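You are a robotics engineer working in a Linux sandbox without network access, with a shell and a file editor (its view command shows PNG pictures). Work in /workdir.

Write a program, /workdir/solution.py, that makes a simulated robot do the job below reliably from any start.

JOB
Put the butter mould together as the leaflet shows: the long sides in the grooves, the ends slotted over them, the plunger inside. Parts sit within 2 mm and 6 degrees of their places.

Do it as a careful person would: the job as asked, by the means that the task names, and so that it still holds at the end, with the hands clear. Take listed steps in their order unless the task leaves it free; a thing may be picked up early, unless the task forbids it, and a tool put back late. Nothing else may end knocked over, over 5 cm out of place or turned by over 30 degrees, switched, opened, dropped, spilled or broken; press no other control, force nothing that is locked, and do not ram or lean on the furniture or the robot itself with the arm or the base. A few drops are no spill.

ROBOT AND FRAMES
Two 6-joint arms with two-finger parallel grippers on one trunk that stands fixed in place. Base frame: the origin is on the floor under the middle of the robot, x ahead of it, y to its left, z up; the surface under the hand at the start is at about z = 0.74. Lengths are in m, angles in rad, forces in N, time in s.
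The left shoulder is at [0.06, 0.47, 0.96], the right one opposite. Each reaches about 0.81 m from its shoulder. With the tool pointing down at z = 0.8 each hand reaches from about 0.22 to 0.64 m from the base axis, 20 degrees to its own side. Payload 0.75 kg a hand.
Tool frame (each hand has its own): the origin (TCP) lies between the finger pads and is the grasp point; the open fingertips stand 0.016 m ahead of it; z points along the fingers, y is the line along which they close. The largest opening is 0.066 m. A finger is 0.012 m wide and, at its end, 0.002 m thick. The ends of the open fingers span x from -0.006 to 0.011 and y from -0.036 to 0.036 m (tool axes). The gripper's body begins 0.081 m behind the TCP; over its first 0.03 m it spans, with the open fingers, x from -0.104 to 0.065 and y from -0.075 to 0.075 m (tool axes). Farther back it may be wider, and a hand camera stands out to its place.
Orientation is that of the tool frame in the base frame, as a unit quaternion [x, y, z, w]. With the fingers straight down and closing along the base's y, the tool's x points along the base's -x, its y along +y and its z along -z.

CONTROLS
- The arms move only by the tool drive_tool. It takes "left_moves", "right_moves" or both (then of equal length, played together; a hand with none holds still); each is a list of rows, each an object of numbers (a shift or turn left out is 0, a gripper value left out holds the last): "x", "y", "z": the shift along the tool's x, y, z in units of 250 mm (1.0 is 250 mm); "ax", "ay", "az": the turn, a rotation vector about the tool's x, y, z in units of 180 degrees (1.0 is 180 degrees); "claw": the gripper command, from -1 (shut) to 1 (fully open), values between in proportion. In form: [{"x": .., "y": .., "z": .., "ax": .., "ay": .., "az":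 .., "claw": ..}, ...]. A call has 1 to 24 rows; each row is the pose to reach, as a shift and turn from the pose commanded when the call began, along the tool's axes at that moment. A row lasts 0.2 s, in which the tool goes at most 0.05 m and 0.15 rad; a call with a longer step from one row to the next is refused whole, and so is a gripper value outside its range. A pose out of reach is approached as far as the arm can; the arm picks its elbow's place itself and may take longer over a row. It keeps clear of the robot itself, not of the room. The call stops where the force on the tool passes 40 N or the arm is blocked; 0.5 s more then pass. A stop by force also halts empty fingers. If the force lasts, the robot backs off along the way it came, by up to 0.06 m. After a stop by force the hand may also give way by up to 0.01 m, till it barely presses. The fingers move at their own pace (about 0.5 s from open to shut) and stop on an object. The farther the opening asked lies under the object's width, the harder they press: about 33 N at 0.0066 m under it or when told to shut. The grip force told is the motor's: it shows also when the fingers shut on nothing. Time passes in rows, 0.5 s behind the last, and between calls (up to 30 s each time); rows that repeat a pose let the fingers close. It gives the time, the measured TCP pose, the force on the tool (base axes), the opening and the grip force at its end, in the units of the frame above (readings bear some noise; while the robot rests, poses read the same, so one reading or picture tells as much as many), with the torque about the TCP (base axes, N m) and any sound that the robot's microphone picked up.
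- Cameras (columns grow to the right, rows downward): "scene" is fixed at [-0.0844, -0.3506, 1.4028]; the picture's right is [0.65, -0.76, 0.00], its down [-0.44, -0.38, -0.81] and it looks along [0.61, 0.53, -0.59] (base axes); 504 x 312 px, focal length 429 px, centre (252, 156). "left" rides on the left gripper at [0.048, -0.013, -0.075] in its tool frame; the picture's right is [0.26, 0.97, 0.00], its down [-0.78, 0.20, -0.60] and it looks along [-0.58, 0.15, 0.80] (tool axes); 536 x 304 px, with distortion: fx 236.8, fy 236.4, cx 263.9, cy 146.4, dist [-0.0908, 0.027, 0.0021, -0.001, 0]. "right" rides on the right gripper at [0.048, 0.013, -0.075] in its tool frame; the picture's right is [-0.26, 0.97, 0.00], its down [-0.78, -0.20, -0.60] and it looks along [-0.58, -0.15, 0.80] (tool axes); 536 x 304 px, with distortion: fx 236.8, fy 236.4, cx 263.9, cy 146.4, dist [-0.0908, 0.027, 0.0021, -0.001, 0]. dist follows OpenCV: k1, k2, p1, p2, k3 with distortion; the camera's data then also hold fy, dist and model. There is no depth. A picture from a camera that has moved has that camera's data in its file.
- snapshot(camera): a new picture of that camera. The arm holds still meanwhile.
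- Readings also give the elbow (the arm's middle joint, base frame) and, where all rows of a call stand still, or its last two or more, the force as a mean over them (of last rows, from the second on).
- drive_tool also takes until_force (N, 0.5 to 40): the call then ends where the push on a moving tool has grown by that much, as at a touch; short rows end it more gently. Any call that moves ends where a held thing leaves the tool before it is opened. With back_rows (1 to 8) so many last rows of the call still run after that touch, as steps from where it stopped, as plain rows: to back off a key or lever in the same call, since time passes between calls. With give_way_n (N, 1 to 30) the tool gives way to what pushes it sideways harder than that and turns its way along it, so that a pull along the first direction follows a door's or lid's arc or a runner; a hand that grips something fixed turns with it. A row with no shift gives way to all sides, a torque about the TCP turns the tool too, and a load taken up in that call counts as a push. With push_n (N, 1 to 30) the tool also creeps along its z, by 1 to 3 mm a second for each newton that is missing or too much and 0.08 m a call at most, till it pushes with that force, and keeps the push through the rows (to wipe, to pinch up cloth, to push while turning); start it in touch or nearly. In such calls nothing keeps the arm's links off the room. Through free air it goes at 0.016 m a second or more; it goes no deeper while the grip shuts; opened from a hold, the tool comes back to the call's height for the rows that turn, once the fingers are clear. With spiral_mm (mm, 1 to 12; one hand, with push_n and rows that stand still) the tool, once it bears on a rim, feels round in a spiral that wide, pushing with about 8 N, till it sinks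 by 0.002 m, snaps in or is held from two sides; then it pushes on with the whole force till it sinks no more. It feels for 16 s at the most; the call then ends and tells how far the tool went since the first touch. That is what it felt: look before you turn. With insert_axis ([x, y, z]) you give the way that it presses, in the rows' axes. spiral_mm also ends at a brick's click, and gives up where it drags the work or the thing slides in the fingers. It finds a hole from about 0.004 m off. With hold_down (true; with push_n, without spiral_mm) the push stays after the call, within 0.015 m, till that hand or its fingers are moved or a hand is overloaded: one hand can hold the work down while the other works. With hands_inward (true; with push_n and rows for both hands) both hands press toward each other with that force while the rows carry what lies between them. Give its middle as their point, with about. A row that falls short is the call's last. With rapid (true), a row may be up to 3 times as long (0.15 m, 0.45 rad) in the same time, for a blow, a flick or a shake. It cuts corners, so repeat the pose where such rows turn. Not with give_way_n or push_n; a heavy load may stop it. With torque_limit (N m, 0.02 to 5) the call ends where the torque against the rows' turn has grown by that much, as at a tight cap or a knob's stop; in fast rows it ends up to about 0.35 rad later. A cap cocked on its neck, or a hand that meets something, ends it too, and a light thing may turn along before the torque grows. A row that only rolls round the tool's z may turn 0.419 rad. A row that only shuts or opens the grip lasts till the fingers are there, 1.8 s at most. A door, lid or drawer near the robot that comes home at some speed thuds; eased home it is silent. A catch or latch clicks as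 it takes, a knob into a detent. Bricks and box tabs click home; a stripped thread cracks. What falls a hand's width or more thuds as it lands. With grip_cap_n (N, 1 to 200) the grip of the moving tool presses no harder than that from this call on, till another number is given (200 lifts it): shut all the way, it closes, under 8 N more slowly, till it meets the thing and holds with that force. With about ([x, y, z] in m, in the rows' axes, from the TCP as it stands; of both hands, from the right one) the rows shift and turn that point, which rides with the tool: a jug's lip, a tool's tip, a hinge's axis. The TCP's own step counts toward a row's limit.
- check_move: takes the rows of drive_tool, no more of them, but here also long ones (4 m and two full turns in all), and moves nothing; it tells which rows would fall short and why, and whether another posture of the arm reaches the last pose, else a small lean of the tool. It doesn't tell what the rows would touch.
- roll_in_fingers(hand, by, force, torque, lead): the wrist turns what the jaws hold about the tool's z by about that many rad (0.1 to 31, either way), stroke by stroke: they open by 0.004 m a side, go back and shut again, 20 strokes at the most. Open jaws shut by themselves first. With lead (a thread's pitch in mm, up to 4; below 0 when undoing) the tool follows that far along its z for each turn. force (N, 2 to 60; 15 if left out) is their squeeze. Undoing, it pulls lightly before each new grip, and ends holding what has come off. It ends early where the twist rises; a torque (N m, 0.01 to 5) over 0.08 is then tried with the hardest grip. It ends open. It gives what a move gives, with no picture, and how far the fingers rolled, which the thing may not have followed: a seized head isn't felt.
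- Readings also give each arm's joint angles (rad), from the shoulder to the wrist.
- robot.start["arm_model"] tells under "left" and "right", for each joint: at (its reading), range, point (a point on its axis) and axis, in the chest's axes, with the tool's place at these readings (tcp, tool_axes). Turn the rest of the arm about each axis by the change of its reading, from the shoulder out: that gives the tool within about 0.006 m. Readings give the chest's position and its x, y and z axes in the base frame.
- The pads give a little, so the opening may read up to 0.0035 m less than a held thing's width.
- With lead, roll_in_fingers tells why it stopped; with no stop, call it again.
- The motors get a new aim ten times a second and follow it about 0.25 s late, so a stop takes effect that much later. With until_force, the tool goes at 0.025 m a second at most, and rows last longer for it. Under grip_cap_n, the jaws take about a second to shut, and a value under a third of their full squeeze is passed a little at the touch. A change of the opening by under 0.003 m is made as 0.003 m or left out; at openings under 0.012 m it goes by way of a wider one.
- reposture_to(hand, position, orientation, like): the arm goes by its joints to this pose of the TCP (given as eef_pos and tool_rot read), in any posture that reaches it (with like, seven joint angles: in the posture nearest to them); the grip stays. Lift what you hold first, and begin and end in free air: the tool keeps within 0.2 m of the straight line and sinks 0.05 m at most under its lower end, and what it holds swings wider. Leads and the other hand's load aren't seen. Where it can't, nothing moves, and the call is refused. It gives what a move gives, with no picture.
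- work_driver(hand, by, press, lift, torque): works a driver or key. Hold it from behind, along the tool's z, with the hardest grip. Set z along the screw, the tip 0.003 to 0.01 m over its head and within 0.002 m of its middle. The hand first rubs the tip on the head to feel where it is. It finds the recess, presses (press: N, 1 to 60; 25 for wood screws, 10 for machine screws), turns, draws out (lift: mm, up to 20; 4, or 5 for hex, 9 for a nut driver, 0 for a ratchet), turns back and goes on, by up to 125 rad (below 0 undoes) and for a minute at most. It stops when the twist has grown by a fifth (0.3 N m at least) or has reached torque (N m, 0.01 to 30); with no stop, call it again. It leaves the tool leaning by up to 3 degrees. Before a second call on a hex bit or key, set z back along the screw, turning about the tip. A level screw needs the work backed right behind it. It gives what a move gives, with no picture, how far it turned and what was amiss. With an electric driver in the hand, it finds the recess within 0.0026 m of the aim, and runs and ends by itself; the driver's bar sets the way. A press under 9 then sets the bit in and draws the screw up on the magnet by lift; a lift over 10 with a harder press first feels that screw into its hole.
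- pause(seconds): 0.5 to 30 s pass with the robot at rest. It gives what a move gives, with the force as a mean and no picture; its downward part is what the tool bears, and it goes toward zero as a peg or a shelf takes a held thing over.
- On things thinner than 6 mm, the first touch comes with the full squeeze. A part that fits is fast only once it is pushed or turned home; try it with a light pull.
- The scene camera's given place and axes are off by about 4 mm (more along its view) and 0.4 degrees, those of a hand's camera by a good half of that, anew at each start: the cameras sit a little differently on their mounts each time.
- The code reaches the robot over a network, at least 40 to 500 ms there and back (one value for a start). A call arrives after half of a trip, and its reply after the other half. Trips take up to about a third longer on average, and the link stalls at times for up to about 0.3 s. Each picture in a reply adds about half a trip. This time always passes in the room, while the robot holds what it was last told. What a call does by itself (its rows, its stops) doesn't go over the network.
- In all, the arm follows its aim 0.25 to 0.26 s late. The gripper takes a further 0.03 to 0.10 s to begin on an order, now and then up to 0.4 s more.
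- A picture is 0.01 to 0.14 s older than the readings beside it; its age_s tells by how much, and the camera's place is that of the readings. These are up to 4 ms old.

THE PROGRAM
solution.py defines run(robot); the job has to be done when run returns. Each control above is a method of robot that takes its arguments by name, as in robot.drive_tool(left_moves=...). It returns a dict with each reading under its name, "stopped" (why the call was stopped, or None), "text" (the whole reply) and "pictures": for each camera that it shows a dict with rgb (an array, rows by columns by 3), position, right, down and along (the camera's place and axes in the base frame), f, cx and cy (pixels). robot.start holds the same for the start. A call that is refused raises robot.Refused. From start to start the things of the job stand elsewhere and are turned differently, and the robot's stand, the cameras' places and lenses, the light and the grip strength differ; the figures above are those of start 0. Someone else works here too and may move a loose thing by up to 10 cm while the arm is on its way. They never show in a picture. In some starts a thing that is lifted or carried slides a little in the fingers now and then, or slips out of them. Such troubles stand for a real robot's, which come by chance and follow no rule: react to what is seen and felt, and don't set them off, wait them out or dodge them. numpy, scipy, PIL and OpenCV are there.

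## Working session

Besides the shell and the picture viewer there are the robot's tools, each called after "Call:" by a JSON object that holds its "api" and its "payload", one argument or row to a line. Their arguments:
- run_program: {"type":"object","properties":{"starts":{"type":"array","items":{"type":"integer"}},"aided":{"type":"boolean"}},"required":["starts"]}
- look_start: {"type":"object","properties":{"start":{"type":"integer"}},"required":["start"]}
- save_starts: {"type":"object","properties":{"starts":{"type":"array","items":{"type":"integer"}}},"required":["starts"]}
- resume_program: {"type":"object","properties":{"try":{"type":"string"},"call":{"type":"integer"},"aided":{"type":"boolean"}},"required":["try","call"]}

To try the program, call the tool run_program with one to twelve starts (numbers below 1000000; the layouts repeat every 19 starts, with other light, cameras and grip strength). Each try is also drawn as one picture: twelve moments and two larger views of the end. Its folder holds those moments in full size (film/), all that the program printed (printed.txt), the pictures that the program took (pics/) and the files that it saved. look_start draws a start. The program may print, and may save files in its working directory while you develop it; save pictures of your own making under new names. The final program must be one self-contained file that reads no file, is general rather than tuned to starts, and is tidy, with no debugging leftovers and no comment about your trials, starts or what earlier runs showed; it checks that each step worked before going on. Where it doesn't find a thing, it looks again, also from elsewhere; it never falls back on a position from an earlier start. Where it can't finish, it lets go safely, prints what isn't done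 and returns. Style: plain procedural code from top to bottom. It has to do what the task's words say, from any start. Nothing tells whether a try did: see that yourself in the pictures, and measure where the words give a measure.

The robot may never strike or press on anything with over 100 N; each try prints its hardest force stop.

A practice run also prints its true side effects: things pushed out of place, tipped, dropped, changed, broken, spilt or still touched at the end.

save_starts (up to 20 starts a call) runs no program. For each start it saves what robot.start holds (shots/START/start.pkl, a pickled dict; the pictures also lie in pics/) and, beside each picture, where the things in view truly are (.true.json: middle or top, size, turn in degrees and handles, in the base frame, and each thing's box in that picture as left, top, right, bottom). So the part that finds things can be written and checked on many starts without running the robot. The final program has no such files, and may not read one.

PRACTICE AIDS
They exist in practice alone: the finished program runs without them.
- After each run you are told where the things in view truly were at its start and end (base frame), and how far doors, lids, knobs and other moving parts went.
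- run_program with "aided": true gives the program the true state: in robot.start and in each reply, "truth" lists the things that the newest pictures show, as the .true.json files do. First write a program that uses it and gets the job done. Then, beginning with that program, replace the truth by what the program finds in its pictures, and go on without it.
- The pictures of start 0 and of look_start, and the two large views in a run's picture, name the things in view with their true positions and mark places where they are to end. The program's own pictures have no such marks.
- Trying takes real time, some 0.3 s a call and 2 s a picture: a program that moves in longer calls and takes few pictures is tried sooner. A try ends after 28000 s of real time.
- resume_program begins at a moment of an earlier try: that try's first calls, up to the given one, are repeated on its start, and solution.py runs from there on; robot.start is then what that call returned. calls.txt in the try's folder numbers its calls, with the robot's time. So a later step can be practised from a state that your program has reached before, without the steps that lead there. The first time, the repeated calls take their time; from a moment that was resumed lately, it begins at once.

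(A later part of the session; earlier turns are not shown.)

```bash
cd /workdir; cat src/p1.py; cat dev/dbg.py; cat dev/build.sh; cat dev/r.py; cat dev/drops.py
```

```text
"""Puts the butter mould together: long sides, ends, plunger.

The parts are found by colour and then measured by fitting their edges in the hand cameras' pictures. The same
measurements calibrate the arms. The left hand does all the fitting; what it can't reach is brought to it first.
Poses are 4x4 matrices in the robot's base frame. A part's frame has its origin in the middle of its underside,
x along its length and z up.
"""
from itertools import combinations, product

import cv2
import numpy as np
from numpy.linalg import inv, norm
from scipy.spatial import cKDTree
from scipy.spatial.transform import Rotation

MM = 0.001
DEG = np.pi / 180
TABLE_Z = 0.74


# ---------------------------------------------------------------- poses

def shift(x=0.0, y=0.0, z=0.0):
    pose = np.eye(4)
    pose[:3, 3] = x, y, z
    return pose


def turn(axis, angle):
    i, j = {"x": (1, 2), "y": (2, 0), "z": (0, 1)}[axis]
    pose = np.eye(4)
    pose[i, i] = pose[j, j] = np.cos(angle)
    pose[j, i] = np.sin(angle)
    pose[i, j] = -pose[j, i]
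    return pose


def from_vector(vector):
    """The pose of a shift and a rotation vector."""
    pose = shift(*vector[:3])
    pose[:3, :3] = Rotation.from_rotvec(vector[3:]).as_matrix()
    return pose


def to_vector(pose):
    return np.r_[pose[:3, 3], Rotation.from_matrix(pose[:3, :3]).as_rotvec()]


def carry(pose, points):
    return points @ pose[:3, :3].T + pose[:3, 3]


def on_table(x, y, yaw):
    return shift(x, y, TABLE_Z) @ turn("z", yaw)


def yaw_of(pose):
    return np.arctan2(pose[1, 0], pose[0, 0])


def wrap(angle, period=2 * np.pi):
    return (angle + period / 2) % period - period / 2


def apart(a, b):
    """Distance and angle between two poses."""
    vector = to_vector(inv(a) @ b)
    return norm(vector[:3]), norm(vector[3:])


def spread_of(*deviations):
    return np.diag(np.square(np.hstack(deviations)))


HALF_TURN = turn("z", np.pi)
ACROSS = turn("z", np.pi / 2)
POINT_DOWN = turn("x", np.pi)


# ---------------------------------------------------------------- shapes of the things

TABLE, WOOD, BLOCK, GROOVE = range(4)
THICK = 10 * MM
BASE_TOP = 22 * MM
GROOVE_Y, GROOVE_WIDTH, GROOVE_LENGTH, GROOVE_DEPTH = 33.1 * MM, 11.1 * MM, 152.5 * MM, 7 * MM
NOTCH_X = 55 * MM
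LONG_LENGTH, LONG_HEIGHT = 149.6 * MM, 60 * MM
END_LENGTH, END_HEIGHT = 112 * MM, 52.6 * MM
PLUNGER_LENGTH, PLUNGER_WIDTH, STEM, KNOB = 99 * MM, 55 * MM, 18 * MM, 29 * MM
RACK_Y, RACK_FLOOR = 28 * MM, 8 * MM


def box(x0, x1, y0, y1, z0, z1):
    return np.array([[x0, y0, z0], [x1, y1, z1]])


def corners(block):
    return np.array([[x, y, z] for x in block[:, 0] for y in block[:, 1] for z in block[:, 2]])


def box_edges(block):
    points = corners(block)
    return [(points[i], points[i + step]) for step in (1, 2, 4) for i in range(8) if not i & step]


def make_shape(edges, boxes, stuff):
    """A shape is points along its edges, for fitting, and boxes of some stuff, for what hides what."""
    points, tangents = [], []
    for a, b in edges:
        count = int(norm(b - a) / (MM if abs(norm(b - a) - THICK) < MM else 2 * MM))
        points += [a + (b - a) * i / count for i in range(1, count)]
        tangents += [(b - a) / norm(b - a)] * max(count - 1, 0)
    return {"points": np.array(points), "tangents": np.array(tangents), "boxes": np.array(boxes),
            "stuff": np.array(stuff)}


def join(*parts):
    """One shape out of (shape, pose) pairs that stand square to each other."""
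    return {"points": np.vstack([carry(pose, shape["points"]) for shape, pose in parts]),
            "tangents": np.vstack([shape["tangents"] @ pose[:3, :3].T for shape, pose in parts]),
            "boxes": np.vstack([np.sort(carry(pose, shape["boxes"]), axis=1) for shape, pose in parts]),
            "stuff": np.concatenate([shape["stuff"] for shape, _ in parts])}


def middle_of(shape):
    return (shape["boxes"][:, 0].min(0) + shape["boxes"][:, 1].max(0)) / 2


def lowest(shape, pose):
    return carry(pose, np.vstack([corners(block) for block in shape["boxes"]]))[:, 2].min()


def resting(shape, turned, height=0.0):
    """The shape's pose when it is turned like this, with its middle over the origin and its foot at the height."""
    return shift(*-carry(turned, middle_of(shape))[:2], height - lowest(shape, turned)) @ turned


def board_shape(length, height, notch_x, notches_up):
    """A board on its edge, with two chamfered notches."""
    half, gap, lead, floor, neck = length / 2, 5.55 * MM, 7.2 * MM, height - 26.8 * MM, height - 3 * MM
    outline = [(-half, 0), (half, 0), (half, height)]
    for x in (notch_x, -notch_x):
        outline += [(x + lead, height), (x + gap, neck), (x + gap, floor), (x - gap, floor), (x - gap, neck),
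                    (x - lead, height)]
    outline = np.array(outline + [(-half, height)])
    faces = [np.insert(outline, 1, y, axis=1) for y in (-THICK / 2, THICK / 2)]
    edges = [pair for face in faces for pair in zip(face, np.roll(face, 1, axis=0))] + list(zip(*faces))
    spans = [(-half, half, floor)]
    for side, top in ((gap, neck), (lead, height)):
        spans += [(-half, -notch_x - side, top), (side - notch_x, notch_x - side, top), (notch_x + side, half, top)]
    boxes = [box(x0, x1, -THICK / 2, THICK / 2, 0, top) for x0, x1, top in spans]
    shape = make_shape(edges, boxes, [WOOD] * len(boxes))
    return shape if notches_up else join((shape, shift(z=height) @ turn("x", np.pi)))


def base_shape(open_grooves):
    slab = box(-94.3 * MM, 94.3 * MM, -66.8 * MM, 66.8 * MM, 0, BASE_TOP)
    grooves = [box(-GROOVE_LENGTH / 2, GROOVE_LENGTH / 2, y - GROOVE_WIDTH / 2, y + GROOVE_WIDTH / 2,
                   BASE_TOP - MM, BASE_TOP + 0.02 * MM) for y in open_grooves]
    rims = [(a, b) for groove in grooves for a, b in box_edges(groove) if min(a[2], b[2]) > BASE_TOP]
    return make_shape(box_edges(slab) + rims, [slab] + grooves, [WOOD] + [GROOVE] * len(grooves))


def plunger_shape():
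    plate = box(-PLUNGER_LENGTH / 2, PLUNGER_LENGTH / 2, -PLUNGER_WIDTH / 2, PLUNGER_WIDTH / 2, 0, THICK)
    boxes = [plate]
    for radius, z0, z1 in ((STEM / 2, THICK, 67 * MM), (KNOB / 2, 67 * MM, 85 * MM)):
        for a, b in ((0.97, 0.35), (0.73, 0.73), (0.35, 0.97)):
            boxes.append(box(-a * radius, a * radius, -b * radius, b * radius, z0, z1))
    return make_shape(box_edges(plate), boxes, [WOOD] * len(boxes))


def block_shape():
    slab = box(-45 * MM, 45 * MM, -50 * MM, 50 * MM, 0, 20 * MM)
    return make_shape(box_edges(slab), [slab], [BLOCK])


SHAPES = {"long": board_shape(LONG_LENGTH, LONG_HEIGHT, NOTCH_X, True),
          "end": board_shape(END_LENGTH, END_HEIGHT, 33.5 * MM, False),
          "plunger": plunger_shape(),
          "block": block_shape()}

# The plunger's knob, a short cylinder with a domed top, as points on its surface.
KNOB_PROFILE = [(15, 66)] + [(15 * np.cos(angle), 79 + 8.5 * np.sin(angle)) for angle in np.arange(0, 80, 10) * DEG]
KNOB_POINTS = MM * np.array([(radius * np.cos(angle), radius * np.sin(angle), z)
                             for radius, z in KNOB_PROFILE for angle in np.arange(0, 360, 7.5) * DEG])

# One finger as convex hulls in the tool frame, y counted outward from its pad.
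FINGER = [MM * np.array(hull) for hull in (
    [(8.3, 0.2, 16.6), (-1.9, 0.1, 15.7), (6, 2, 16), (-5.8, 2.5, 15.9), (-25.2, 6.6, -48.9), (16.4, 23, -28.5),
     (2.8, 25.8, -24.8), (11.2, 1.3, -22.6)],
    [(17.3, 3.8, -43.8), (25, 6, -45), (27, 7, -52), (-5.6, 7.3, -45.9), (14, 25, -33), (18.1, 25, -34.2),
     (26.9, 25.8, -46.6), (27.2, 26, -52.4), (-13.5, 24.8, -38.4)],
    [(27, 7, -52), (27.7, 25.6, -53.3), (10.4, 3.2, -73.8), (12.5, 29.2, -65.3), (-24.6, 6.3, -50.5),
     (-7.3, 1.5, -71.4)])]
FINGERTIP = 16 * MM
FINGER_POINTS = np.vstack([np.linspace(a, b, 12) for hull in FINGER for a, b in combinations(hull, 2)])
BODY_POINTS = np.vstack([np.linspace(a, b, 25) for a, b in
                         combinations(corners(MM * box(-104, 65, -75, 75, -111, -81)), 2)])


def hand_points(tool, opening):
    fingers = [(FINGER_POINTS + [0, opening / 2, 0]) * [1, side, 1] for side in (1, -1)]
    return carry(tool, np.vstack(fingers + [BODY_POINTS]))


def collides(points, bodies):
    """Whether any of the points lies in the table or in one of the (shape, pose) bodies."""
    for shape, pose in bodies:
        local = carry(inv(pose), points)[:, None]
        if ((local > shape["boxes"][:, 0] - MM) & (local < shape["boxes"][:, 1] + MM)).all(2).any():
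            return True
    return points[:, 2].min() < TABLE_Z - 2 * MM



# ======== development hooks
import pickle, time, traceback, os
np.set_printoptions(linewidth=200, suppress=True, precision=2)
DBG = {"n": 0, "calls": 0, "log": [], "fits": [], "cell": None, "t0": time.process_time()}
def fmt(pose):
    v = to_vector(pose); return "[%.1f %.1f %.1f | %.2f %.2f %.2f]" % (*v[:3] / MM, *v[3:] / DEG)
_out = open("dbg.txt", "w")
def say(*a): print("c%d p%d" % (DBG["calls"], DBG["n"]), *a, flush=True, file=_out)
class Spy:
    def __init__(s, r): s.r = r; s.start = r.start; s.Refused = r.Refused
    def __getattr__(s, k):
        def f(**a):
            DBG["calls"] += 1
            hand = DBG.get("drop"); key = f"{hand}_moves"
            if k == "drive_tool" and key in a and len(a[key]) > 5 and abs(a[key][-1].get("x", 0)) + abs(a[key][-1].get("y", 0)) > 0.3:
                rows = a[key]; n = int(RNG.integers(1, len(rows) - 1)); DBG["drop"] = None; DBG["calls"] += 1
                s.r.drive_tool(**{key: rows[:n - 1] + [dict(r, claw=1.0) for r in rows[n - 1:n + 2]]})
                o = s.r.drive_tool(**{key: [{"claw": -1.0}] * 3}); o["stopped"] = "INJECTED at row %d of %d" % (n, len(rows))
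            else: o = getattr(s.r, k)(**a)
            DBG["reply"] = o
            if k == "snapshot":
                DBG["n"] += 1; DBG["truth"] = o.get("truth")
            elif o.get("stopped"): say("STOP", o["stopped"], o["left_eef_pos"], o["right_eef_pos"])
            return o
        return f
_make_view = make_view
def make_view(picture):
    v = _make_view(picture)
    DBG["log"].append({"n": DBG["n"], "call": DBG["calls"], "picture": picture, "fits": [], "truth": DBG.get("truth")}); DBG["view"] = v
    return v
_hide = hide_fingers
def hide_fingers(view, tool, opening, *a):
    DBG["log"][-1].setdefault("fingers", (tool, opening)); _hide(view, tool, opening, *a)
_fit_edges = fit_edges
def fit_edges(view, shape, guess, spread, others, *a, **k):
    f = _fit_edges(view, shape, guess, spread, others, *a, **k)
    small = lambda s: {k: (v.astype(np.float32) if k != "stuff" else v) for k, v in s.items()}
    DBG["log"][-1]["fits"].append(dict(shape=small(shape), guess=guess, spread=spread, a=a, k=k, fit=f,
                                       others=[({"boxes": s["boxes"], "stuff": s["stuff"]}, p) for s, p in others]))
    return f
_sight = sight
def sight(cell, arm, view, name):
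    before = cell["things"][name]["pose"]; n = len(DBG["log"][-1]["fits"])
    ok = _sight(cell, arm, view, name); F = DBG["log"][-1]["fits"][n:]; f = max((x["fit"] for x in F), key=lambda f: f.get("merit", 0))
    DBG["log"][-1]["fits"][n:] = [x for x in F if x["fit"] is f]
    say("sight", arm["hand"], name, "ok" if ok else "FAILED", "fits", len(F), "m%.2f s%.0f z%.1f" % (f["match"], f["support"], f.get("surprise", 0)),
        "moved", fmt(inv(before) @ cell["things"][name]["pose"]))
    return ok
_measure_part = measure_part
def measure_part(cell, arm, view, name, *a):
    g = inv(true_camera(arm)) @ pose_of(cell, name); n = len(DBG["log"][-1]["fits"]); f = _measure_part(cell, arm, view, name, *a)
    F = DBG["log"][-1]["fits"]; stay = F[n]["fit"]; F[n:] = [x for x in F[n:] if x["fit"]["pose"] is f["pose"]][:1]
    say("part", name, "SLID(%.2f/%.0f)" % (stay["even"], stay["support"]) if f["slid"] else "ok", "e%.2f s%.0f" % (f["even"], f["support"]), "moved", fmt(inv(g) @ f["pose"]), truth_error(cell, name))
    return f
NAMES = {"long": "long mould side", "end": "short mould end", "plunger": "butter mould plunger", "base": "butter mould base"}
def truth_error(cell, name):
    kind = cell["things"][name]["kind"]; T = DBG.get("truth") or []
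    if isinstance(T, dict): T = T.get("things", [])
    c = carry(pose_of(cell, name), np.array([0, 0, {"long": .03, "end": .0263, "plunger": .043, "base": .011}[kind]]))
    T = [t for t in T if t["name"] == NAMES[kind]]
    if not T: return ""
    t = min(T, key=lambda t: norm(t["centre"] - c)); return "true-est %s tilt %s" % (np.round((t["centre"] - c) / MM), t.get("tilt"))
def truth_on_base(cell, name, place):
    kind = cell["things"][name]["kind"]; T = DBG.get("truth") or []
    if isinstance(T, dict): T = T.get("things", [])
    tb = [t for t in T if t["name"] == NAMES["base"]]; tp = [t for t in T if t["name"] == NAMES[kind]]
    if not tb or not tp: return ""
    B = shift(*tb[0]["centre"]) @ turn("z", tb[0]["yaw"] * DEG) @ shift(z=-.011)
    if cell["things"]["base"]["pose"][:3, 0] @ B[:3, 0] < 0: B = B @ HALF_TURN
    F = inv(B @ place @ shift(z={"long": .03, "end": .0263, "plunger": .043}[kind]))
    t = min(tp, key=lambda t: norm(carry(F, np.array(t["centre"]))))
    return "TRUE %s tilt %s" % (np.round(carry(F, np.array(t["centre"])) / MM, 1), t.get("tilt"))
def truth_list(kind):
    T = DBG.get("truth") or []
    if isinstance(T, dict): T = T.get("things", [])
    return ["%s yaw %s tilt %s" % (np.round(np.array(t["centre"]) * 1000), t.get("yaw"), t.get("tilt")) for t in T if t["name"] == NAMES[kind]]
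_search_astray = search_astray
def search_astray(cell, view, camera, name):
    t = time.process_time(); ok = _search_astray(cell, view, camera, name); E = DBG["log"][-1]; th = cell["things"][name]
    E["astray"] = dict(name=name, camera=camera, things=copy.deepcopy(cell["things"]), others=bodies_around(cell, name, camera))
    E["fits"] = [x for x in E["fits"] if ok and np.allclose(camera @ x["fit"]["pose"], th["pose"])][:1]
    say("SEARCH", name, ok and "e%.2f %s" % (E["fits"][0]["fit"]["even"], fmt(th["pose"])), ok and truth_error(cell, name), "" if ok else truth_list(th["kind"]), "%.0fs" % (time.process_time() - t))
    return ok
_make_arm = make_arm
def make_arm(robot, hand):
    DBG[hand] = _make_arm(robot, hand); return DBG[hand]
_run = run
def run(robot):
    global RNG
    RNG = np.random.default_rng([int(abs(v) * 1e4) for v in robot.start["left_eef_pos"]] + [globals().get("SEED", 0)])
    try: (resume_at(*RESUME) if "RESUME" in globals() else _run)(Spy(robot))
    finally:
        for h in ("left", "right"):
            if h in DBG: e = DBG[h]["errors"]; say(h, "offsets", e[OFFSET] / DEG, "mount", e[MOUNT] / np.repeat([MM, DEG], 3))
        print("cpu %.0f s, pictures %d" % (time.process_time() - DBG["t0"], DBG["n"]))
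        pickle.dump(DBG["log"], open("log.pkl", "wb"))
# checkpoints: runs/X/state.pkl = list of (calls, label, args, cell)
import copy
DBG["states"] = []
def checkpoint(cell, label, *args):
    c = copy.deepcopy({k: ({h: {a: b for a, b in arm.items() if a != "robot"} for h, arm in v.items()} if k == "arms" else v) for k, v in cell.items() if k != "robot"})
    args = tuple(a["hand"] if isinstance(a, dict) else a for a in args)
    DBG["states"].append((DBG["calls"], label, args, c)); say("CHECKPOINT", label, *[a for a in args if isinstance(a, str)])
    pickle.dump(DBG["states"], open("state.pkl", "wb"))
def restore(robot, rundir, call):
    _, label, args, cell = [s for s in pickle.load(open("/workdir/runs/%s/state.pkl" % rundir, "rb")) if s[0] == call][0]
    cell["robot"] = robot; DBG["calls"] = call
    for t in cell["things"].values():
        for k, v in dict(astray=False, last_seen=None, tries=0, pinches=0).items(): t.setdefault(k, v)
    for h, arm in cell["arms"].items(): arm["robot"] = robot; DBG[h] = arm; arm.setdefault("home", shift(*SHOULDER[h]) @ shift(0.27, 0, 0.04) @ HALF_TURN @ POINT_DOWN)
    return cell, args
def resume_at(rundir, call, label=None):
    "replaces run: continue from a checkpoint"
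    def run(robot):
        cell, args = restore(robot, rundir, call)
        if label == "recover": recover(cell)
        if label == "fit": persist(cell, lambda c: fit_in(c, *args), 1)
        done = persist(cell, globals().get("STEP", assemble), globals().get("RETRIES", 6)); print("done", done)
        persist(cell, withdraw, 2)
    return run
def _mark(name):
    old = globals()[name]
    def new(cell, *a): checkpoint(cell, name, *a); return old(cell, *a)
    globals()[name] = new
for _n in ("fetch", "fit_in", "recover", "inspect", "hand_over", "take"):
    if _n in globals(): _mark(_n)
#!/bin/sh
# build.sh [final | testfile]
cd /workdir
if [ "$1" = final ]; then cat src/p1.py src/p2.py src/p3.py src/p4.py src/p5.py > solution.py
else cat src/p1.py src/p2.py src/p3.py src/p4.py src/p5.py $1 dev/dbg.py > solution.py; fi
python -c "compile(open('solution.py').read(),'s','exec')" && wc -l solution.py

RESUME = ("022_start3", 204, "recover"); RETRIES = 2
def STEP(cell):
    find_missing(cell); fetch(cell, next_part(cell, "end"))

# practice: each kind of part is let fall once on a carry, fetched again and stood aside
def drop_cycle(cell):
    for kind in KINDS:
        if kind in cell.setdefault("practised", []): continue
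        find_missing(cell)
        if not cell.get("based"): look_at(cell, cell["arms"]["left"], "base"); cell["based"] = True
        name = cell.setdefault("pick", {}).get(kind) or next_part(cell, kind); cell["pick"][kind] = name
        if name not in cell.setdefault("fell", []):
            while cell["things"][name]["on"] not in cell["arms"]: take(cell, name)
            arm = cell["arms"][cell["things"][name]["on"]]; cell["fell"].append(name); DBG["drop"] = arm["hand"]
            if sits_well(cell, name):
                travel(arm, shift(z=0.14) @ facing(arm, pose_of(cell, "base")) @ shift(0.06) @ POINT_DOWN)
            else: put_down(cell, arm, name)
            DBG["drop"] = None
        fetch(cell, name); say("NOTE regained", name)
        put_down(cell, cell["arms"]["left"], name); cell["practised"].append(kind)
KINDS = ["long", "end", "plunger"]
assemble = drop_cycle
```

```bash
cd /workdir; cat dev/ov.py; grep -n "p3[4-9] \|p4[0-9] " runs/031_start27/dbg.txt | cut -c1-190 | head -60
```

```text
"ov.py rundir cols scale n... : pictures with fitted edges (n = picture number, a-b ranges; r suffix raw)"
import sys,pickle
exec(open('/workdir/src/p1.py').read()+open('/workdir/src/p2.py').read())
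from PIL import Image
def overlay(e,k=1,raw=False):
    v=make_view(e['picture'])
    if 'fingers' in e: hide_fingers(v,*e['fingers'])
    lin=v['linear']**(1/2.2)*np.array([112,126,98.]);im=np.clip(lin*1.1,0,255).astype(np.uint8)
    if not raw: im[~v['valid']]=im[~v['valid']]//2+np.array([0,0,50],np.uint8)
    im=cv2.resize(im,None,fx=k,fy=k,interpolation=cv2.INTER_CUBIC)
    for f in ([] if raw else e['fits']):
        P=f['fit']['pose'];sh=f['shape'];ch,change,w=visible_edges(v,sh,P,f['others'])
        if not len(ch): continue
        pts=carry(P,sh['points'][ch]);px=project(v,pts);n,_=edge_normals(v,pts,sh['tangents'][ch]@P[:3,:3].T)
        off,clear=match_edges(v,px,n,change,2.5)
        for p,o,c,ww in zip(px,off,clear,w):
            col=(0,255,255) if c>.3 and abs(o)<1 else (255,0,0) if c>.3 else (255,0,255)
            q=((p+.5)*k-.5).round().astype(int);im[q[1]:q[1]+1+(k>1.4),q[0]:q[0]+1+(k>1.4)]=col
    cv2.putText(im,'p%d c%d '%(e['n'],e['call'])+' '.join('%.2f'%f['fit']['match'] for f in e['fits']),(4,16),0,.5,(255,255,0),1,cv2.LINE_AA)
    return cv2.resize(im,(int(600*k),int(336*k))) if im.shape[1]!=int(600*k) else im
if __name__=='__main__':
    L={e['n']:e for e in pickle.load(open(sys.argv[1]+'/log.pkl','rb'))};cols=int(sys.argv[2]);k=float(sys.argv[3]);ims=[]
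    for a in sys.argv[4:]:
        raw=a.endswith('r');a=a.rstrip('r').split('-')
        ims+=[overlay(L[n],k,raw) for n in range(int(a[0]),int(a[-1])+1) if n in L]
    ims=[cv2.resize(i,ims[0].shape[1::-1]) for i in ims]
    while len(ims)%cols: ims.append(ims[0]*0)
    Image.fromarray(np.vstack([np.hstack(ims[i:i+cols]) for i in range(0,len(ims),cols)])).save('/workdir/dev/z1.png')
92:c112 p34 sight left base ok fits 1 m0.96 s214 z0.6 moved [0.1 -0.2 0.0 | -0.00 0.00 -0.00]
93:c112 p34 CHECKPOINT inspect
94:c114 p35 sight left base ok fits 1 m0.96 s279 z1.0 moved [0.0 -0.1 -0.0 | 0.00 -0.00 0.03]
95:c117 p36 sight left base ok fits 1 m0.97 s277 z0.9 moved [0.0 -0.2 0.0 | -0.00 0.00 -0.00]
96:c117 p36 VIEW long 1 rise 0 0.92 [-0.62  0.1   0.52 -0.25  0.02  0.25]
97:c117 p36 INSPECT long 1 [-0.62  0.1   0.52 -0.25  0.02  0.25] top 0.5 TRUE [-0.3 -0.4  0. ] tilt 0
98:c117 p36 VIEW long 2 rise 0 0.93 [-0.36  0.19  0.11 -0.29 -0.1   0.17]
99:c117 p36 INSPECT long 2 [-0.36  0.19  0.11 -0.29 -0.1   0.17] top 0.2 TRUE [-1.1  0.   0. ] tilt 0
100:c117 p36 CHECKPOINT fetch end 2
101:c117 p36 CHECKPOINT take end 2
102:c121 p37 sight right end rack ok fits 5 m0.71 s170 z0.2 moved [0.6 -0.5 -0.0 | 0.00 -0.00 0.09]
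103:c121 p37 part end 2 ok e0.77 s79 moved [0.2 0.2 0.1 | 0.27 -0.09 0.05] true-est [ 0. -1. -0.] tilt 0
104:c121 p37 GRIP end 2 right [0.0 0.0 34.6 | 0.00 147.00 0.00] at [645.8 -127.8 748.0 | 0.00 -0.00 -2.16]
105:c123 p38 sight right end rack ok fits 5 m0.82 s139 z0.6 moved [0.7 -0.7 0.0 | -0.00 -0.00 0.29]
106:c125 p39 sight right end rack FAILED fits 5 m0.64 s102 z1.0 moved [0.0 0.0 0.0 | 0.00 -0.00 0.00]
107:c125 p39 TROUBLE the end rack has moved
108:c125 p39 CHECKPOINT recover
109:c137 p40 sight left base ok fits 1 m0.96 s225 z0.5 moved [0.1 -0.2 -0.0 | -0.00 0.00 -0.00]
110:c137 p40 CHECKPOINT inspect
111:c139 p41 sight left base ok fits 1 m0.97 s286 z0.8 moved [0.0 -0.1 -0.0 | 0.00 -0.00 0.02]
112:c142 p42 sight left base ok fits 1 m0.97 s277 z0.8 moved [0.0 -0.1 -0.0 | -0.00 0.00 0.00]
113:c142 p42 VIEW long 1 rise 0 0.93 [-0.64  0.13  0.55 -0.11  0.05  0.25]
114:c142 p42 INSPECT long 1 [-0.64  0.13  0.55 -0.11  0.05  0.25] top 0.6 TRUE [-0.3 -0.4  0. ] tilt 0
115:c142 p42 VIEW long 2 rise 0 0.94 [-0.41  0.11  0.18 -0.33 -0.02  0.22]
116:c142 p42 INSPECT long 2 [-0.41  0.11  0.18 -0.33 -0.02  0.22] top 0.2 TRUE [-1.1  0.   0. ] tilt 0
117:c142 p42 CHECKPOINT fetch end 2
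118:c142 p42 CHECKPOINT take end 2
119:c146 p43 sight right end rack FAILED fits 5 m0.55 s129 z0.7 moved [0.0 0.0 0.0 | 0.00 -0.00 0.00]
120:c148 p44 sight right end rack FAILED fits 5 m0.55 s122 z0.6 moved [0.0 0.0 0.0 | 0.00 -0.00 0.00]
121:c150 p45 sight right end rack ok fits 5 m0.70 s137 z0.5 moved [-0.4 -0.5 0.0 | 0.00 -0.01 0.87]
122:c150 p45 part end 2 ok e0.19 s15 moved [0.0 0.4 0.0 | 0.15 -0.00 0.09] true-est [44. -5. -1.] tilt 11
123:c150 p45 GRIP end 2 right [0.0 0.0 34.6 | 0.00 147.00 0.00] at [646.6 -129.0 748.0 | 0.01 -0.01 -1.00]
124:c152 p46 sight right end rack FAILED fits 5 m0.54 s92 z0.6 moved [0.0 0.0 0.0 | 0.00 0.00 0.00]
125:c152 p46 TROUBLE the end rack has moved
126:c152 p46 CHECKPOINT recover
127:c164 p47 sight left base ok fits 1 m0.96 s224 z0.6 moved [0.1 -0.2 -0.0 | -0.00 0.00 -0.01]
128:c164 p47 CHECKPOINT inspect
129:c166 p48 sight left base ok fits 1 m0.97 s284 z0.7 moved [-0.0 -0.0 0.0 | 0.00 -0.00 0.04]
130:c169 p49 sight left base ok fits 1 m0.96 s276 z0.8 moved [0.0 -0.1 0.0 | -0.00 0.00 0.01]
131:c169 p49 VIEW long 1 rise 0 0.93 [-0.68  0.13  0.43 -0.09 -0.02  0.24]
132:c169 p49 INSPECT long 1 [-0.68  0.13  0.43 -0.09 -0.02  0.24] top 0.4 TRUE [-0.3 -0.4  0. ] tilt 0
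133:c169 p49 VIEW long 2 rise 0 0.93 [-0.38  0.17  0.08 -0.24 -0.12  0.18]
134:c169 p49 INSPECT long 2 [-0.38  0.17  0.08 -0.24 -0.12  0.18] top 0.2 TRUE [-1.1  0.   0. ] tilt 0
135:c169 p49 CHECKPOINT fetch end 2
136:c169 p49 CHECKPOINT take end 2
```

```bash
cd /workdir; awk '{n=substr($2,2)+0; if (n>=54 && n<=100) print}' runs/031_start30/dbg.txt | cut -c1-190 | head -120
```

```text
c175 p54 sight right end rack ok fits 1 m0.95 s130 z0.6 moved [0.1 0.2 -0.0 | 0.00 0.00 -0.01]
c175 p54 part end 1 ok e0.98 s93 moved [0.1 0.3 -0.0 | 0.25 0.02 0.03] true-est [-3.  1. -0.] tilt 0
c175 p54 GRIP end 1 right None at [632.9 -71.9 748.0 | 0.00 0.00 -23.06]
c177 p55 sight right end rack ok fits 1 m0.91 s92 z0.6 moved [-0.1 0.0 -0.0 | -0.00 0.00 -0.04]
c179 p56 sight right end rack ok fits 1 m0.87 s61 z0.3 moved [0.2 0.1 -0.0 | 0.00 -0.00 0.05]
c185 p56 CHECKPOINT take end 1
c187 p57 sight right end rack ok fits 1 m0.97 s141 z0.4 moved [1.1 0.1 0.0 | 0.00 -0.00 -0.49]
c187 p57 part end 1 ok e0.98 s93 moved [0.0 0.2 0.0 | 0.19 -0.02 0.05] true-est [-3.  2. -0.] tilt 0
c187 p57 GRIP end 1 right [0.0 0.0 34.6 | 0.00 150.00 0.00] at [600.0 -85.3 748.0 | 0.00 -0.00 -3.44]
c189 p58 sight right end rack ok fits 1 m0.93 s127 z0.5 moved [0.2 -0.3 0.0 | -0.00 -0.00 -0.06]
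c191 p59 sight right end rack ok fits 5 m0.79 s87 z2.3 moved [-1.0 0.6 0.0 | 0.00 0.00 0.02]
c193 p60 sight right end rack FAILED fits 5 m0.31 s51 z0.2 moved [0.0 -0.0 0.0 | 0.00 0.00 -0.00]
c193 p60 TROUBLE the end rack has moved
c193 p60 CHECKPOINT recover
c205 p61 sight left base ok fits 1 m0.95 s240 z0.9 moved [0.3 -0.1 -0.0 | -0.00 0.00 -0.04]
c205 p61 CHECKPOINT inspect
c207 p62 sight left base ok fits 1 m0.97 s328 z0.7 moved [0.0 -0.0 0.0 | -0.00 -0.00 0.02]
c210 p63 sight left base ok fits 1 m0.98 s310 z0.7 moved [-0.0 -0.2 0.0 | 0.00 0.00 0.03]
c210 p63 VIEW long 1 rise 0 0.94 [-0.45 -0.32 -0.05 -0.19  0.13  0.04]
c210 p63 INSPECT long 1 [-0.45 -0.32 -0.05 -0.19  0.13  0.04] top 0.1 TRUE [-0.7 -0.4  0. ] tilt 0
c210 p63 VIEW long 2 rise 0 0.94 [-0.42  0.08 -0.16  0.15  0.24  0.17]
c210 p63 INSPECT long 2 [-0.42  0.08 -0.16  0.15  0.24  0.17] top 0.2 TRUE [-1.5  0.5  0. ] tilt 0
c210 p63 VIEW end 2 rise 0 0.94 [-0.25 -0.11 -0.1   0.17 -0.22 -0.05]
c210 p63 INSPECT end 2 [-0.25 -0.11 -0.1   0.17 -0.22 -0.05] top 0.1 TRUE [-0.1  0.8 -0.3] tilt 0
c210 p63 CHECKPOINT fetch end 1
c210 p63 CHECKPOINT take end 1
c214 p64 sight right end rack FAILED fits 5 m0.47 s56 z0.9 moved [0.0 -0.0 0.0 | 0.00 0.00 -0.00]
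c216 p65 sight right end rack FAILED fits 5 m0.49 s42 z0.8 moved [0.0 -0.0 0.0 | 0.00 0.00 -0.00]
c218 p66 sight right end rack FAILED fits 5 m0.44 s44 z2.1 moved [0.0 -0.0 0.0 | 0.00 0.00 -0.00]
c220 p67 sight right end rack FAILED fits 5 m0.47 s55 z0.5 moved [0.0 -0.0 0.0 | 0.00 0.00 -0.00]
c220 p67 TROUBLE the end rack isn't as it was
c220 p67 CHECKPOINT recover
c232 p68 sight left base ok fits 1 m0.96 s247 z0.8 moved [0.1 -0.1 -0.0 | -0.00 0.00 -0.01]
c232 p68 CHECKPOINT inspect
c234 p69 sight left base ok fits 1 m0.97 s334 z0.7 moved [-0.0 -0.0 0.0 | -0.00 -0.00 0.01]
c237 p70 sight left base ok fits 1 m0.97 s307 z0.5 moved [-0.0 -0.1 0.0 | -0.00 0.00 0.02]
c237 p70 VIEW long 1 rise 0 0.94 [-0.46 -0.34  0.04 -0.23  0.17  0.06]
c237 p70 INSPECT long 1 [-0.46 -0.34  0.04 -0.23  0.17  0.06] top 0.3 TRUE [-0.7 -0.4  0. ] tilt 0
c237 p70 VIEW long 2 rise 0 0.93 [-0.51  0.13 -0.07  0.22  0.2   0.21]
c237 p70 INSPECT long 2 [-0.51  0.13 -0.07  0.22  0.2   0.21] top 0.2 TRUE [-1.5  0.5  0. ] tilt 0
c237 p70 VIEW end 2 rise 0 0.95 [-0.22 -0.11 -0.04  0.15 -0.11 -0.07]
c237 p70 INSPECT end 2 [-0.22 -0.11 -0.04  0.15 -0.11 -0.07] top 0.1 TRUE [-0.1  0.8 -0.3] tilt 0
c237 p70 VIEW end 1 rise 0 0.07 [ 0.97  1.66  0.64 -0.58  0.5  -0.2 ]
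c237 p70 VIEW end 1 rise 6 0.06 [ 1.46 -0.49  3.79  0.36  0.93  0.31]
c237 p70 VIEW end 1 rise 12 0.03 [-1.    0.74 13.93  0.   -0.31  0.12]
c237 p70 VIEW end 1 rise 18 0.07 [-1.19  0.8  15.74 -0.02  0.01  0.14]
c237 p70 VIEW end 1 rise 24 0.03 [ 0.25  1.85 24.96 -0.11  0.07  0.09]
c237 p70 VIEW end 1 rise 30 0.04 [-0.4  -0.83 28.41  0.55  0.18  0.12]
c237 p70 VIEW end 1 rise 36 0.03 [-0.09  0.   37.56  0.19  0.23  0.33]
c237 p70 VIEW end 1 rise 42 0.04 [ 0.13 -0.61 41.23 -0.02  0.47  0.6 ]
c237 p70 VIEW end 1 rise 48 0.04 [ 0.84  0.39 47.83  0.05  1.52  0.  ]
c241 p71 SEARCH end 1 e0.94 [616.7 -114.3 746.4 | 13.77 0.22 8.54] true-est [-5.  3.  3.] tilt 14  5s
c241 p71 NOTE found end 1 [616.7 -114.3 746.4 | 13.77 0.22 8.54]
c241 p71 CHECKPOINT fetch end 1
c241 p71 CHECKPOINT take end 1
c243 p72 SEARCH end 1 e0.94 [612.4 -114.7 750.0 | 13.78 1.62 8.29] true-est [-2.  3. -1.] tilt 14  5s
c245 p73 sight right end 1 ok fits 1 m0.94 s70 z0.5 moved [2.2 -0.1 -2.5 | -0.05 -1.01 0.23]
c245 p73 sight right end rack ok fits 3 m0.96 s51 z0.4 moved [7.1 -32.7 0.0 | -0.00 0.00 11.91]
c245 p73 GRIP end 1 right [38.0 -0.0 34.6 | 0.00 153.00 0.00] at [614.6 -114.0 747.6 | 13.80 0.59 8.40]
c247 p74 sight right end 1 ok fits 1 m0.97 s70 z0.2 moved [0.9 -0.3 -0.3 | 0.09 0.24 -0.07]
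c249 p75 sight right end 1 ok fits 3 m0.95 s93 z1.6 moved [-9.8 -1.9 5.3 | -14.91 4.06 1.28]
c251 p76 sight right end 1 ok fits 3 m0.97 s68 z0.3 moved [-2.9 1.0 -3.7 | 0.07 -3.60 -2.59]
c251 p76 TROUBLE the end 1 has moved
c251 p76 CHECKPOINT recover
c263 p77 sight left base ok fits 1 m0.95 s242 z0.6 moved [0.1 -0.1 -0.0 | -0.00 0.00 -0.01]
c263 p77 CHECKPOINT inspect
c265 p78 sight left base ok fits 1 m0.98 s331 z0.7 moved [0.0 -0.0 -0.0 | -0.00 -0.00 0.00]
c268 p79 sight left base ok fits 1 m0.97 s308 z0.8 moved [-0.0 -0.2 -0.0 | -0.00 0.00 0.02]
c268 p79 VIEW long 1 rise 0 0.93 [-0.43 -0.32 -0.02 -0.28  0.17  0.07]
c268 p79 INSPECT long 1 [-0.43 -0.32 -0.02 -0.28  0.17  0.07] top 0.2 TRUE [-0.7 -0.4  0. ] tilt 0
c268 p79 VIEW long 2 rise 0 0.94 [-0.49  0.12 -0.1   0.13  0.22  0.2 ]
c268 p79 INSPECT long 2 [-0.49  0.12 -0.1   0.13  0.22  0.2 ] top 0.2 TRUE [-1.5  0.5  0. ] tilt 0
c268 p79 VIEW end 2 rise 0 0.97 [-0.14 -0.13 -0.03  0.09 -0.07 -0.08]
c268 p79 INSPECT end 2 [-0.14 -0.13 -0.03  0.09 -0.07 -0.08] top 0.0 TRUE [-0.1  0.8 -0.3] tilt 0
c268 p79 CHECKPOINT fetch end 1
c268 p79 CHECKPOINT take end 1
c272 p80 sight right end 1 ok fits 1 m0.92 s77 z0.6 moved [-0.6 1.3 0.2 | 1.32 -0.16 0.11]
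c272 p80 sight right end rack ok fits 1 m0.96 s48 z0.8 moved [-5.1 0.2 -0.0 | 0.00 -0.00 -0.39]
c272 p80 GRIP end 1 right [0.0 0.0 34.6 | 0.00 159.00 0.00] at [602.2 -117.0 748.6 | 0.33 -0.08 7.69]
c274 p81 sight right end 1 ok fits 1 m0.98 s86 z0.4 moved [2.1 -0.6 -1.4 | -0.14 -0.32 0.03]
c276 p82 sight right end 1 ok fits 3 m0.97 s96 z0.8 moved [21.4 0.6 -0.6 | -0.15 -0.67 0.64]
c276 p82 TROUBLE the end 1 has moved
c276 p82 CHECKPOINT recover
c288 p83 sight left base ok fits 1 m0.96 s249 z0.7 moved [0.1 -0.1 -0.0 | -0.00 0.00 -0.01]
c288 p83 CHECKPOINT inspect
c290 p84 sight left base ok fits 1 m0.97 s327 z0.7 moved [0.0 -0.0 -0.0 | 0.00 -0.00 -0.00]
c293 p85 sight left base ok fits 1 m0.97 s307 z0.5 moved [0.0 -0.1 -0.0 | 0.00 0.00 0.01]
c293 p85 VIEW long 1 rise 0 0.93 [-0.44 -0.3   0.06 -0.24  0.08  0.06]
c293 p85 INSPECT long 1 [-0.44 -0.3   0.06 -0.24  0.08  0.06] top 0.2 TRUE [-0.7 -0.4  0. ] tilt 0
c293 p85 VIEW long 2 rise 0 0.94 [-0.44  0.13 -0.03  0.15  0.23  0.18]
c293 p85 INSPECT long 2 [-0.44  0.13 -0.03  0.15  0.23  0.18] top 0.3 TRUE [-1.5  0.5  0. ] tilt 0
c293 p85 VIEW end 2 rise 0 0.93 [-0.12 -0.16 -0.07  0.17  0.03 -0.1 ]
c293 p85 INSPECT end 2 [-0.12 -0.16 -0.07  0.17  0.03 -0.1 ] top -0.0 TRUE [-0.1  0.8 -0.3] tilt 0
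c293 p85 CHECKPOINT fetch end 1
c293 p85 CHECKPOINT take end 1
c297 p86 sight right end 1 ok fits 1 m0.97 s79 z1.1 moved [-0.7 0.3 0.3 | 0.06 0.32 -0.32]
c297 p86 sight right end rack ok fits 1 m0.96 s52 z0.5 moved [-0.7 -0.3 -0.0 | 0.00 0.00 -0.06]
c297 p86 GRIP end 1 right [0.0 0.0 34.6 | 0.00 153.00 0.00] at [624.7 -113.6 747.1 | 0.14 -0.76 8.04]
c299 p87 sight right end 1 ok fits 1 m0.96 s75 z1.3 moved [-6.1 -0.1 5.6 | -0.69 2.73 -0.73]
c301 p88 sight right end 1 ok fits 1 m0.98 s106 z2.8 moved [5.9 0.4 -3.7 | 0.48 -2.20 0.56]
c303 p89 sight right end 1 ok fits 3 m0.96 s95 z1.0 moved [18.0 -0.5 -1.5 | 0.21 7.61 0.12]
c303 p89 TROUBLE the end 1 has moved
c303 p89 CHECKPOINT recover
c315 p90 sight left base ok fits 1 m0.96 s244 z0.7 moved [0.1 -0.1 -0.0 | -0.00 0.00 -0.01]
c315 p90 CHECKPOINT inspect
c317 p91 sight left base ok fits 1 m0.97 s330 z0.7 moved [0.0 -0.1 -0.0 | 0.00 -0.00 -0.00]
c320 p92 sight left base ok fits 1 m0.97 s306 z0.4 moved [-0.0 -0.1 -0.0 | 0.00 0.00 0.00]
c320 p92 VIEW long 1 rise 0 0.91 [-0.44 -0.27  0.04 -0.24  0.13  0.07]
c320 p92 INSPECT long 1 [-0.44 -0.27  0.04 -0.24  0.13  0.07] top 0.2 TRUE [-0.7 -0.4  0. ] tilt 0
c320 p92 VIEW long 2 rise 0 0.93 [-0.45  0.19 -0.06  0.23  0.2   0.21]
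c320 p92 INSPECT long 2 [-0.45  0.19 -0.06  0.23  0.2   0.21] top 0.2 TRUE [-1.5  0.5  0. ] tilt 0
c320 p92 VIEW end 2 rise 0 0.94 [-0.19 -0.08 -0.02  0.24 -0.05 -0.04]
c320 p92 INSPECT end 2 [-0.19 -0.08 -0.02  0.24 -0.05 -0.04] top 0.0 TRUE [-0.1  0.8 -0.3] tilt 0
c320 p92 CHECKPOINT fetch end 1
c320 p92 CHECKPOINT take end 1
c324 p93 sight right end 1 ok fits 1 m0.97 s80 z0.5 moved [0.1 0.4 -0.0 | 0.11 -0.05 -0.00]
c324 p93 sight right end rack ok fits 1 m0.97 s33 z0.3 moved [-0.7 0.3 -0.0 | 0.00 0.00 -0.13]
c324 p93 GRIP end 1 right [-38.0 0.0 34.6 | 0.00 150.00 0.00] at [642.4 -111.1 747.2 | -0.31 7.32 7.96]
c326 p94 sight right end 1 ok fits 1 m0.97 s87 z0.3 moved [2.5 -0.1 -0.3 | -0.17 -0.18 0.12]
c328 p95 sight right end 1 ok fits 1 m0.92 s92 z3.5 moved [3.4 0.8 0.5 | 0.10 -0.51 -0.25]
```

```bash
cd /workdir; python dev/ov.py runs/031_start30 3 1.1 57r 58r 59r 60r 59 60 81r 82r 88r; cp dev/z1.png dev/z2.png; python dev/ov.py runs/031_start27 3 1.1 37r 38r 39r 37 38 39
```

```text
(no output)
```

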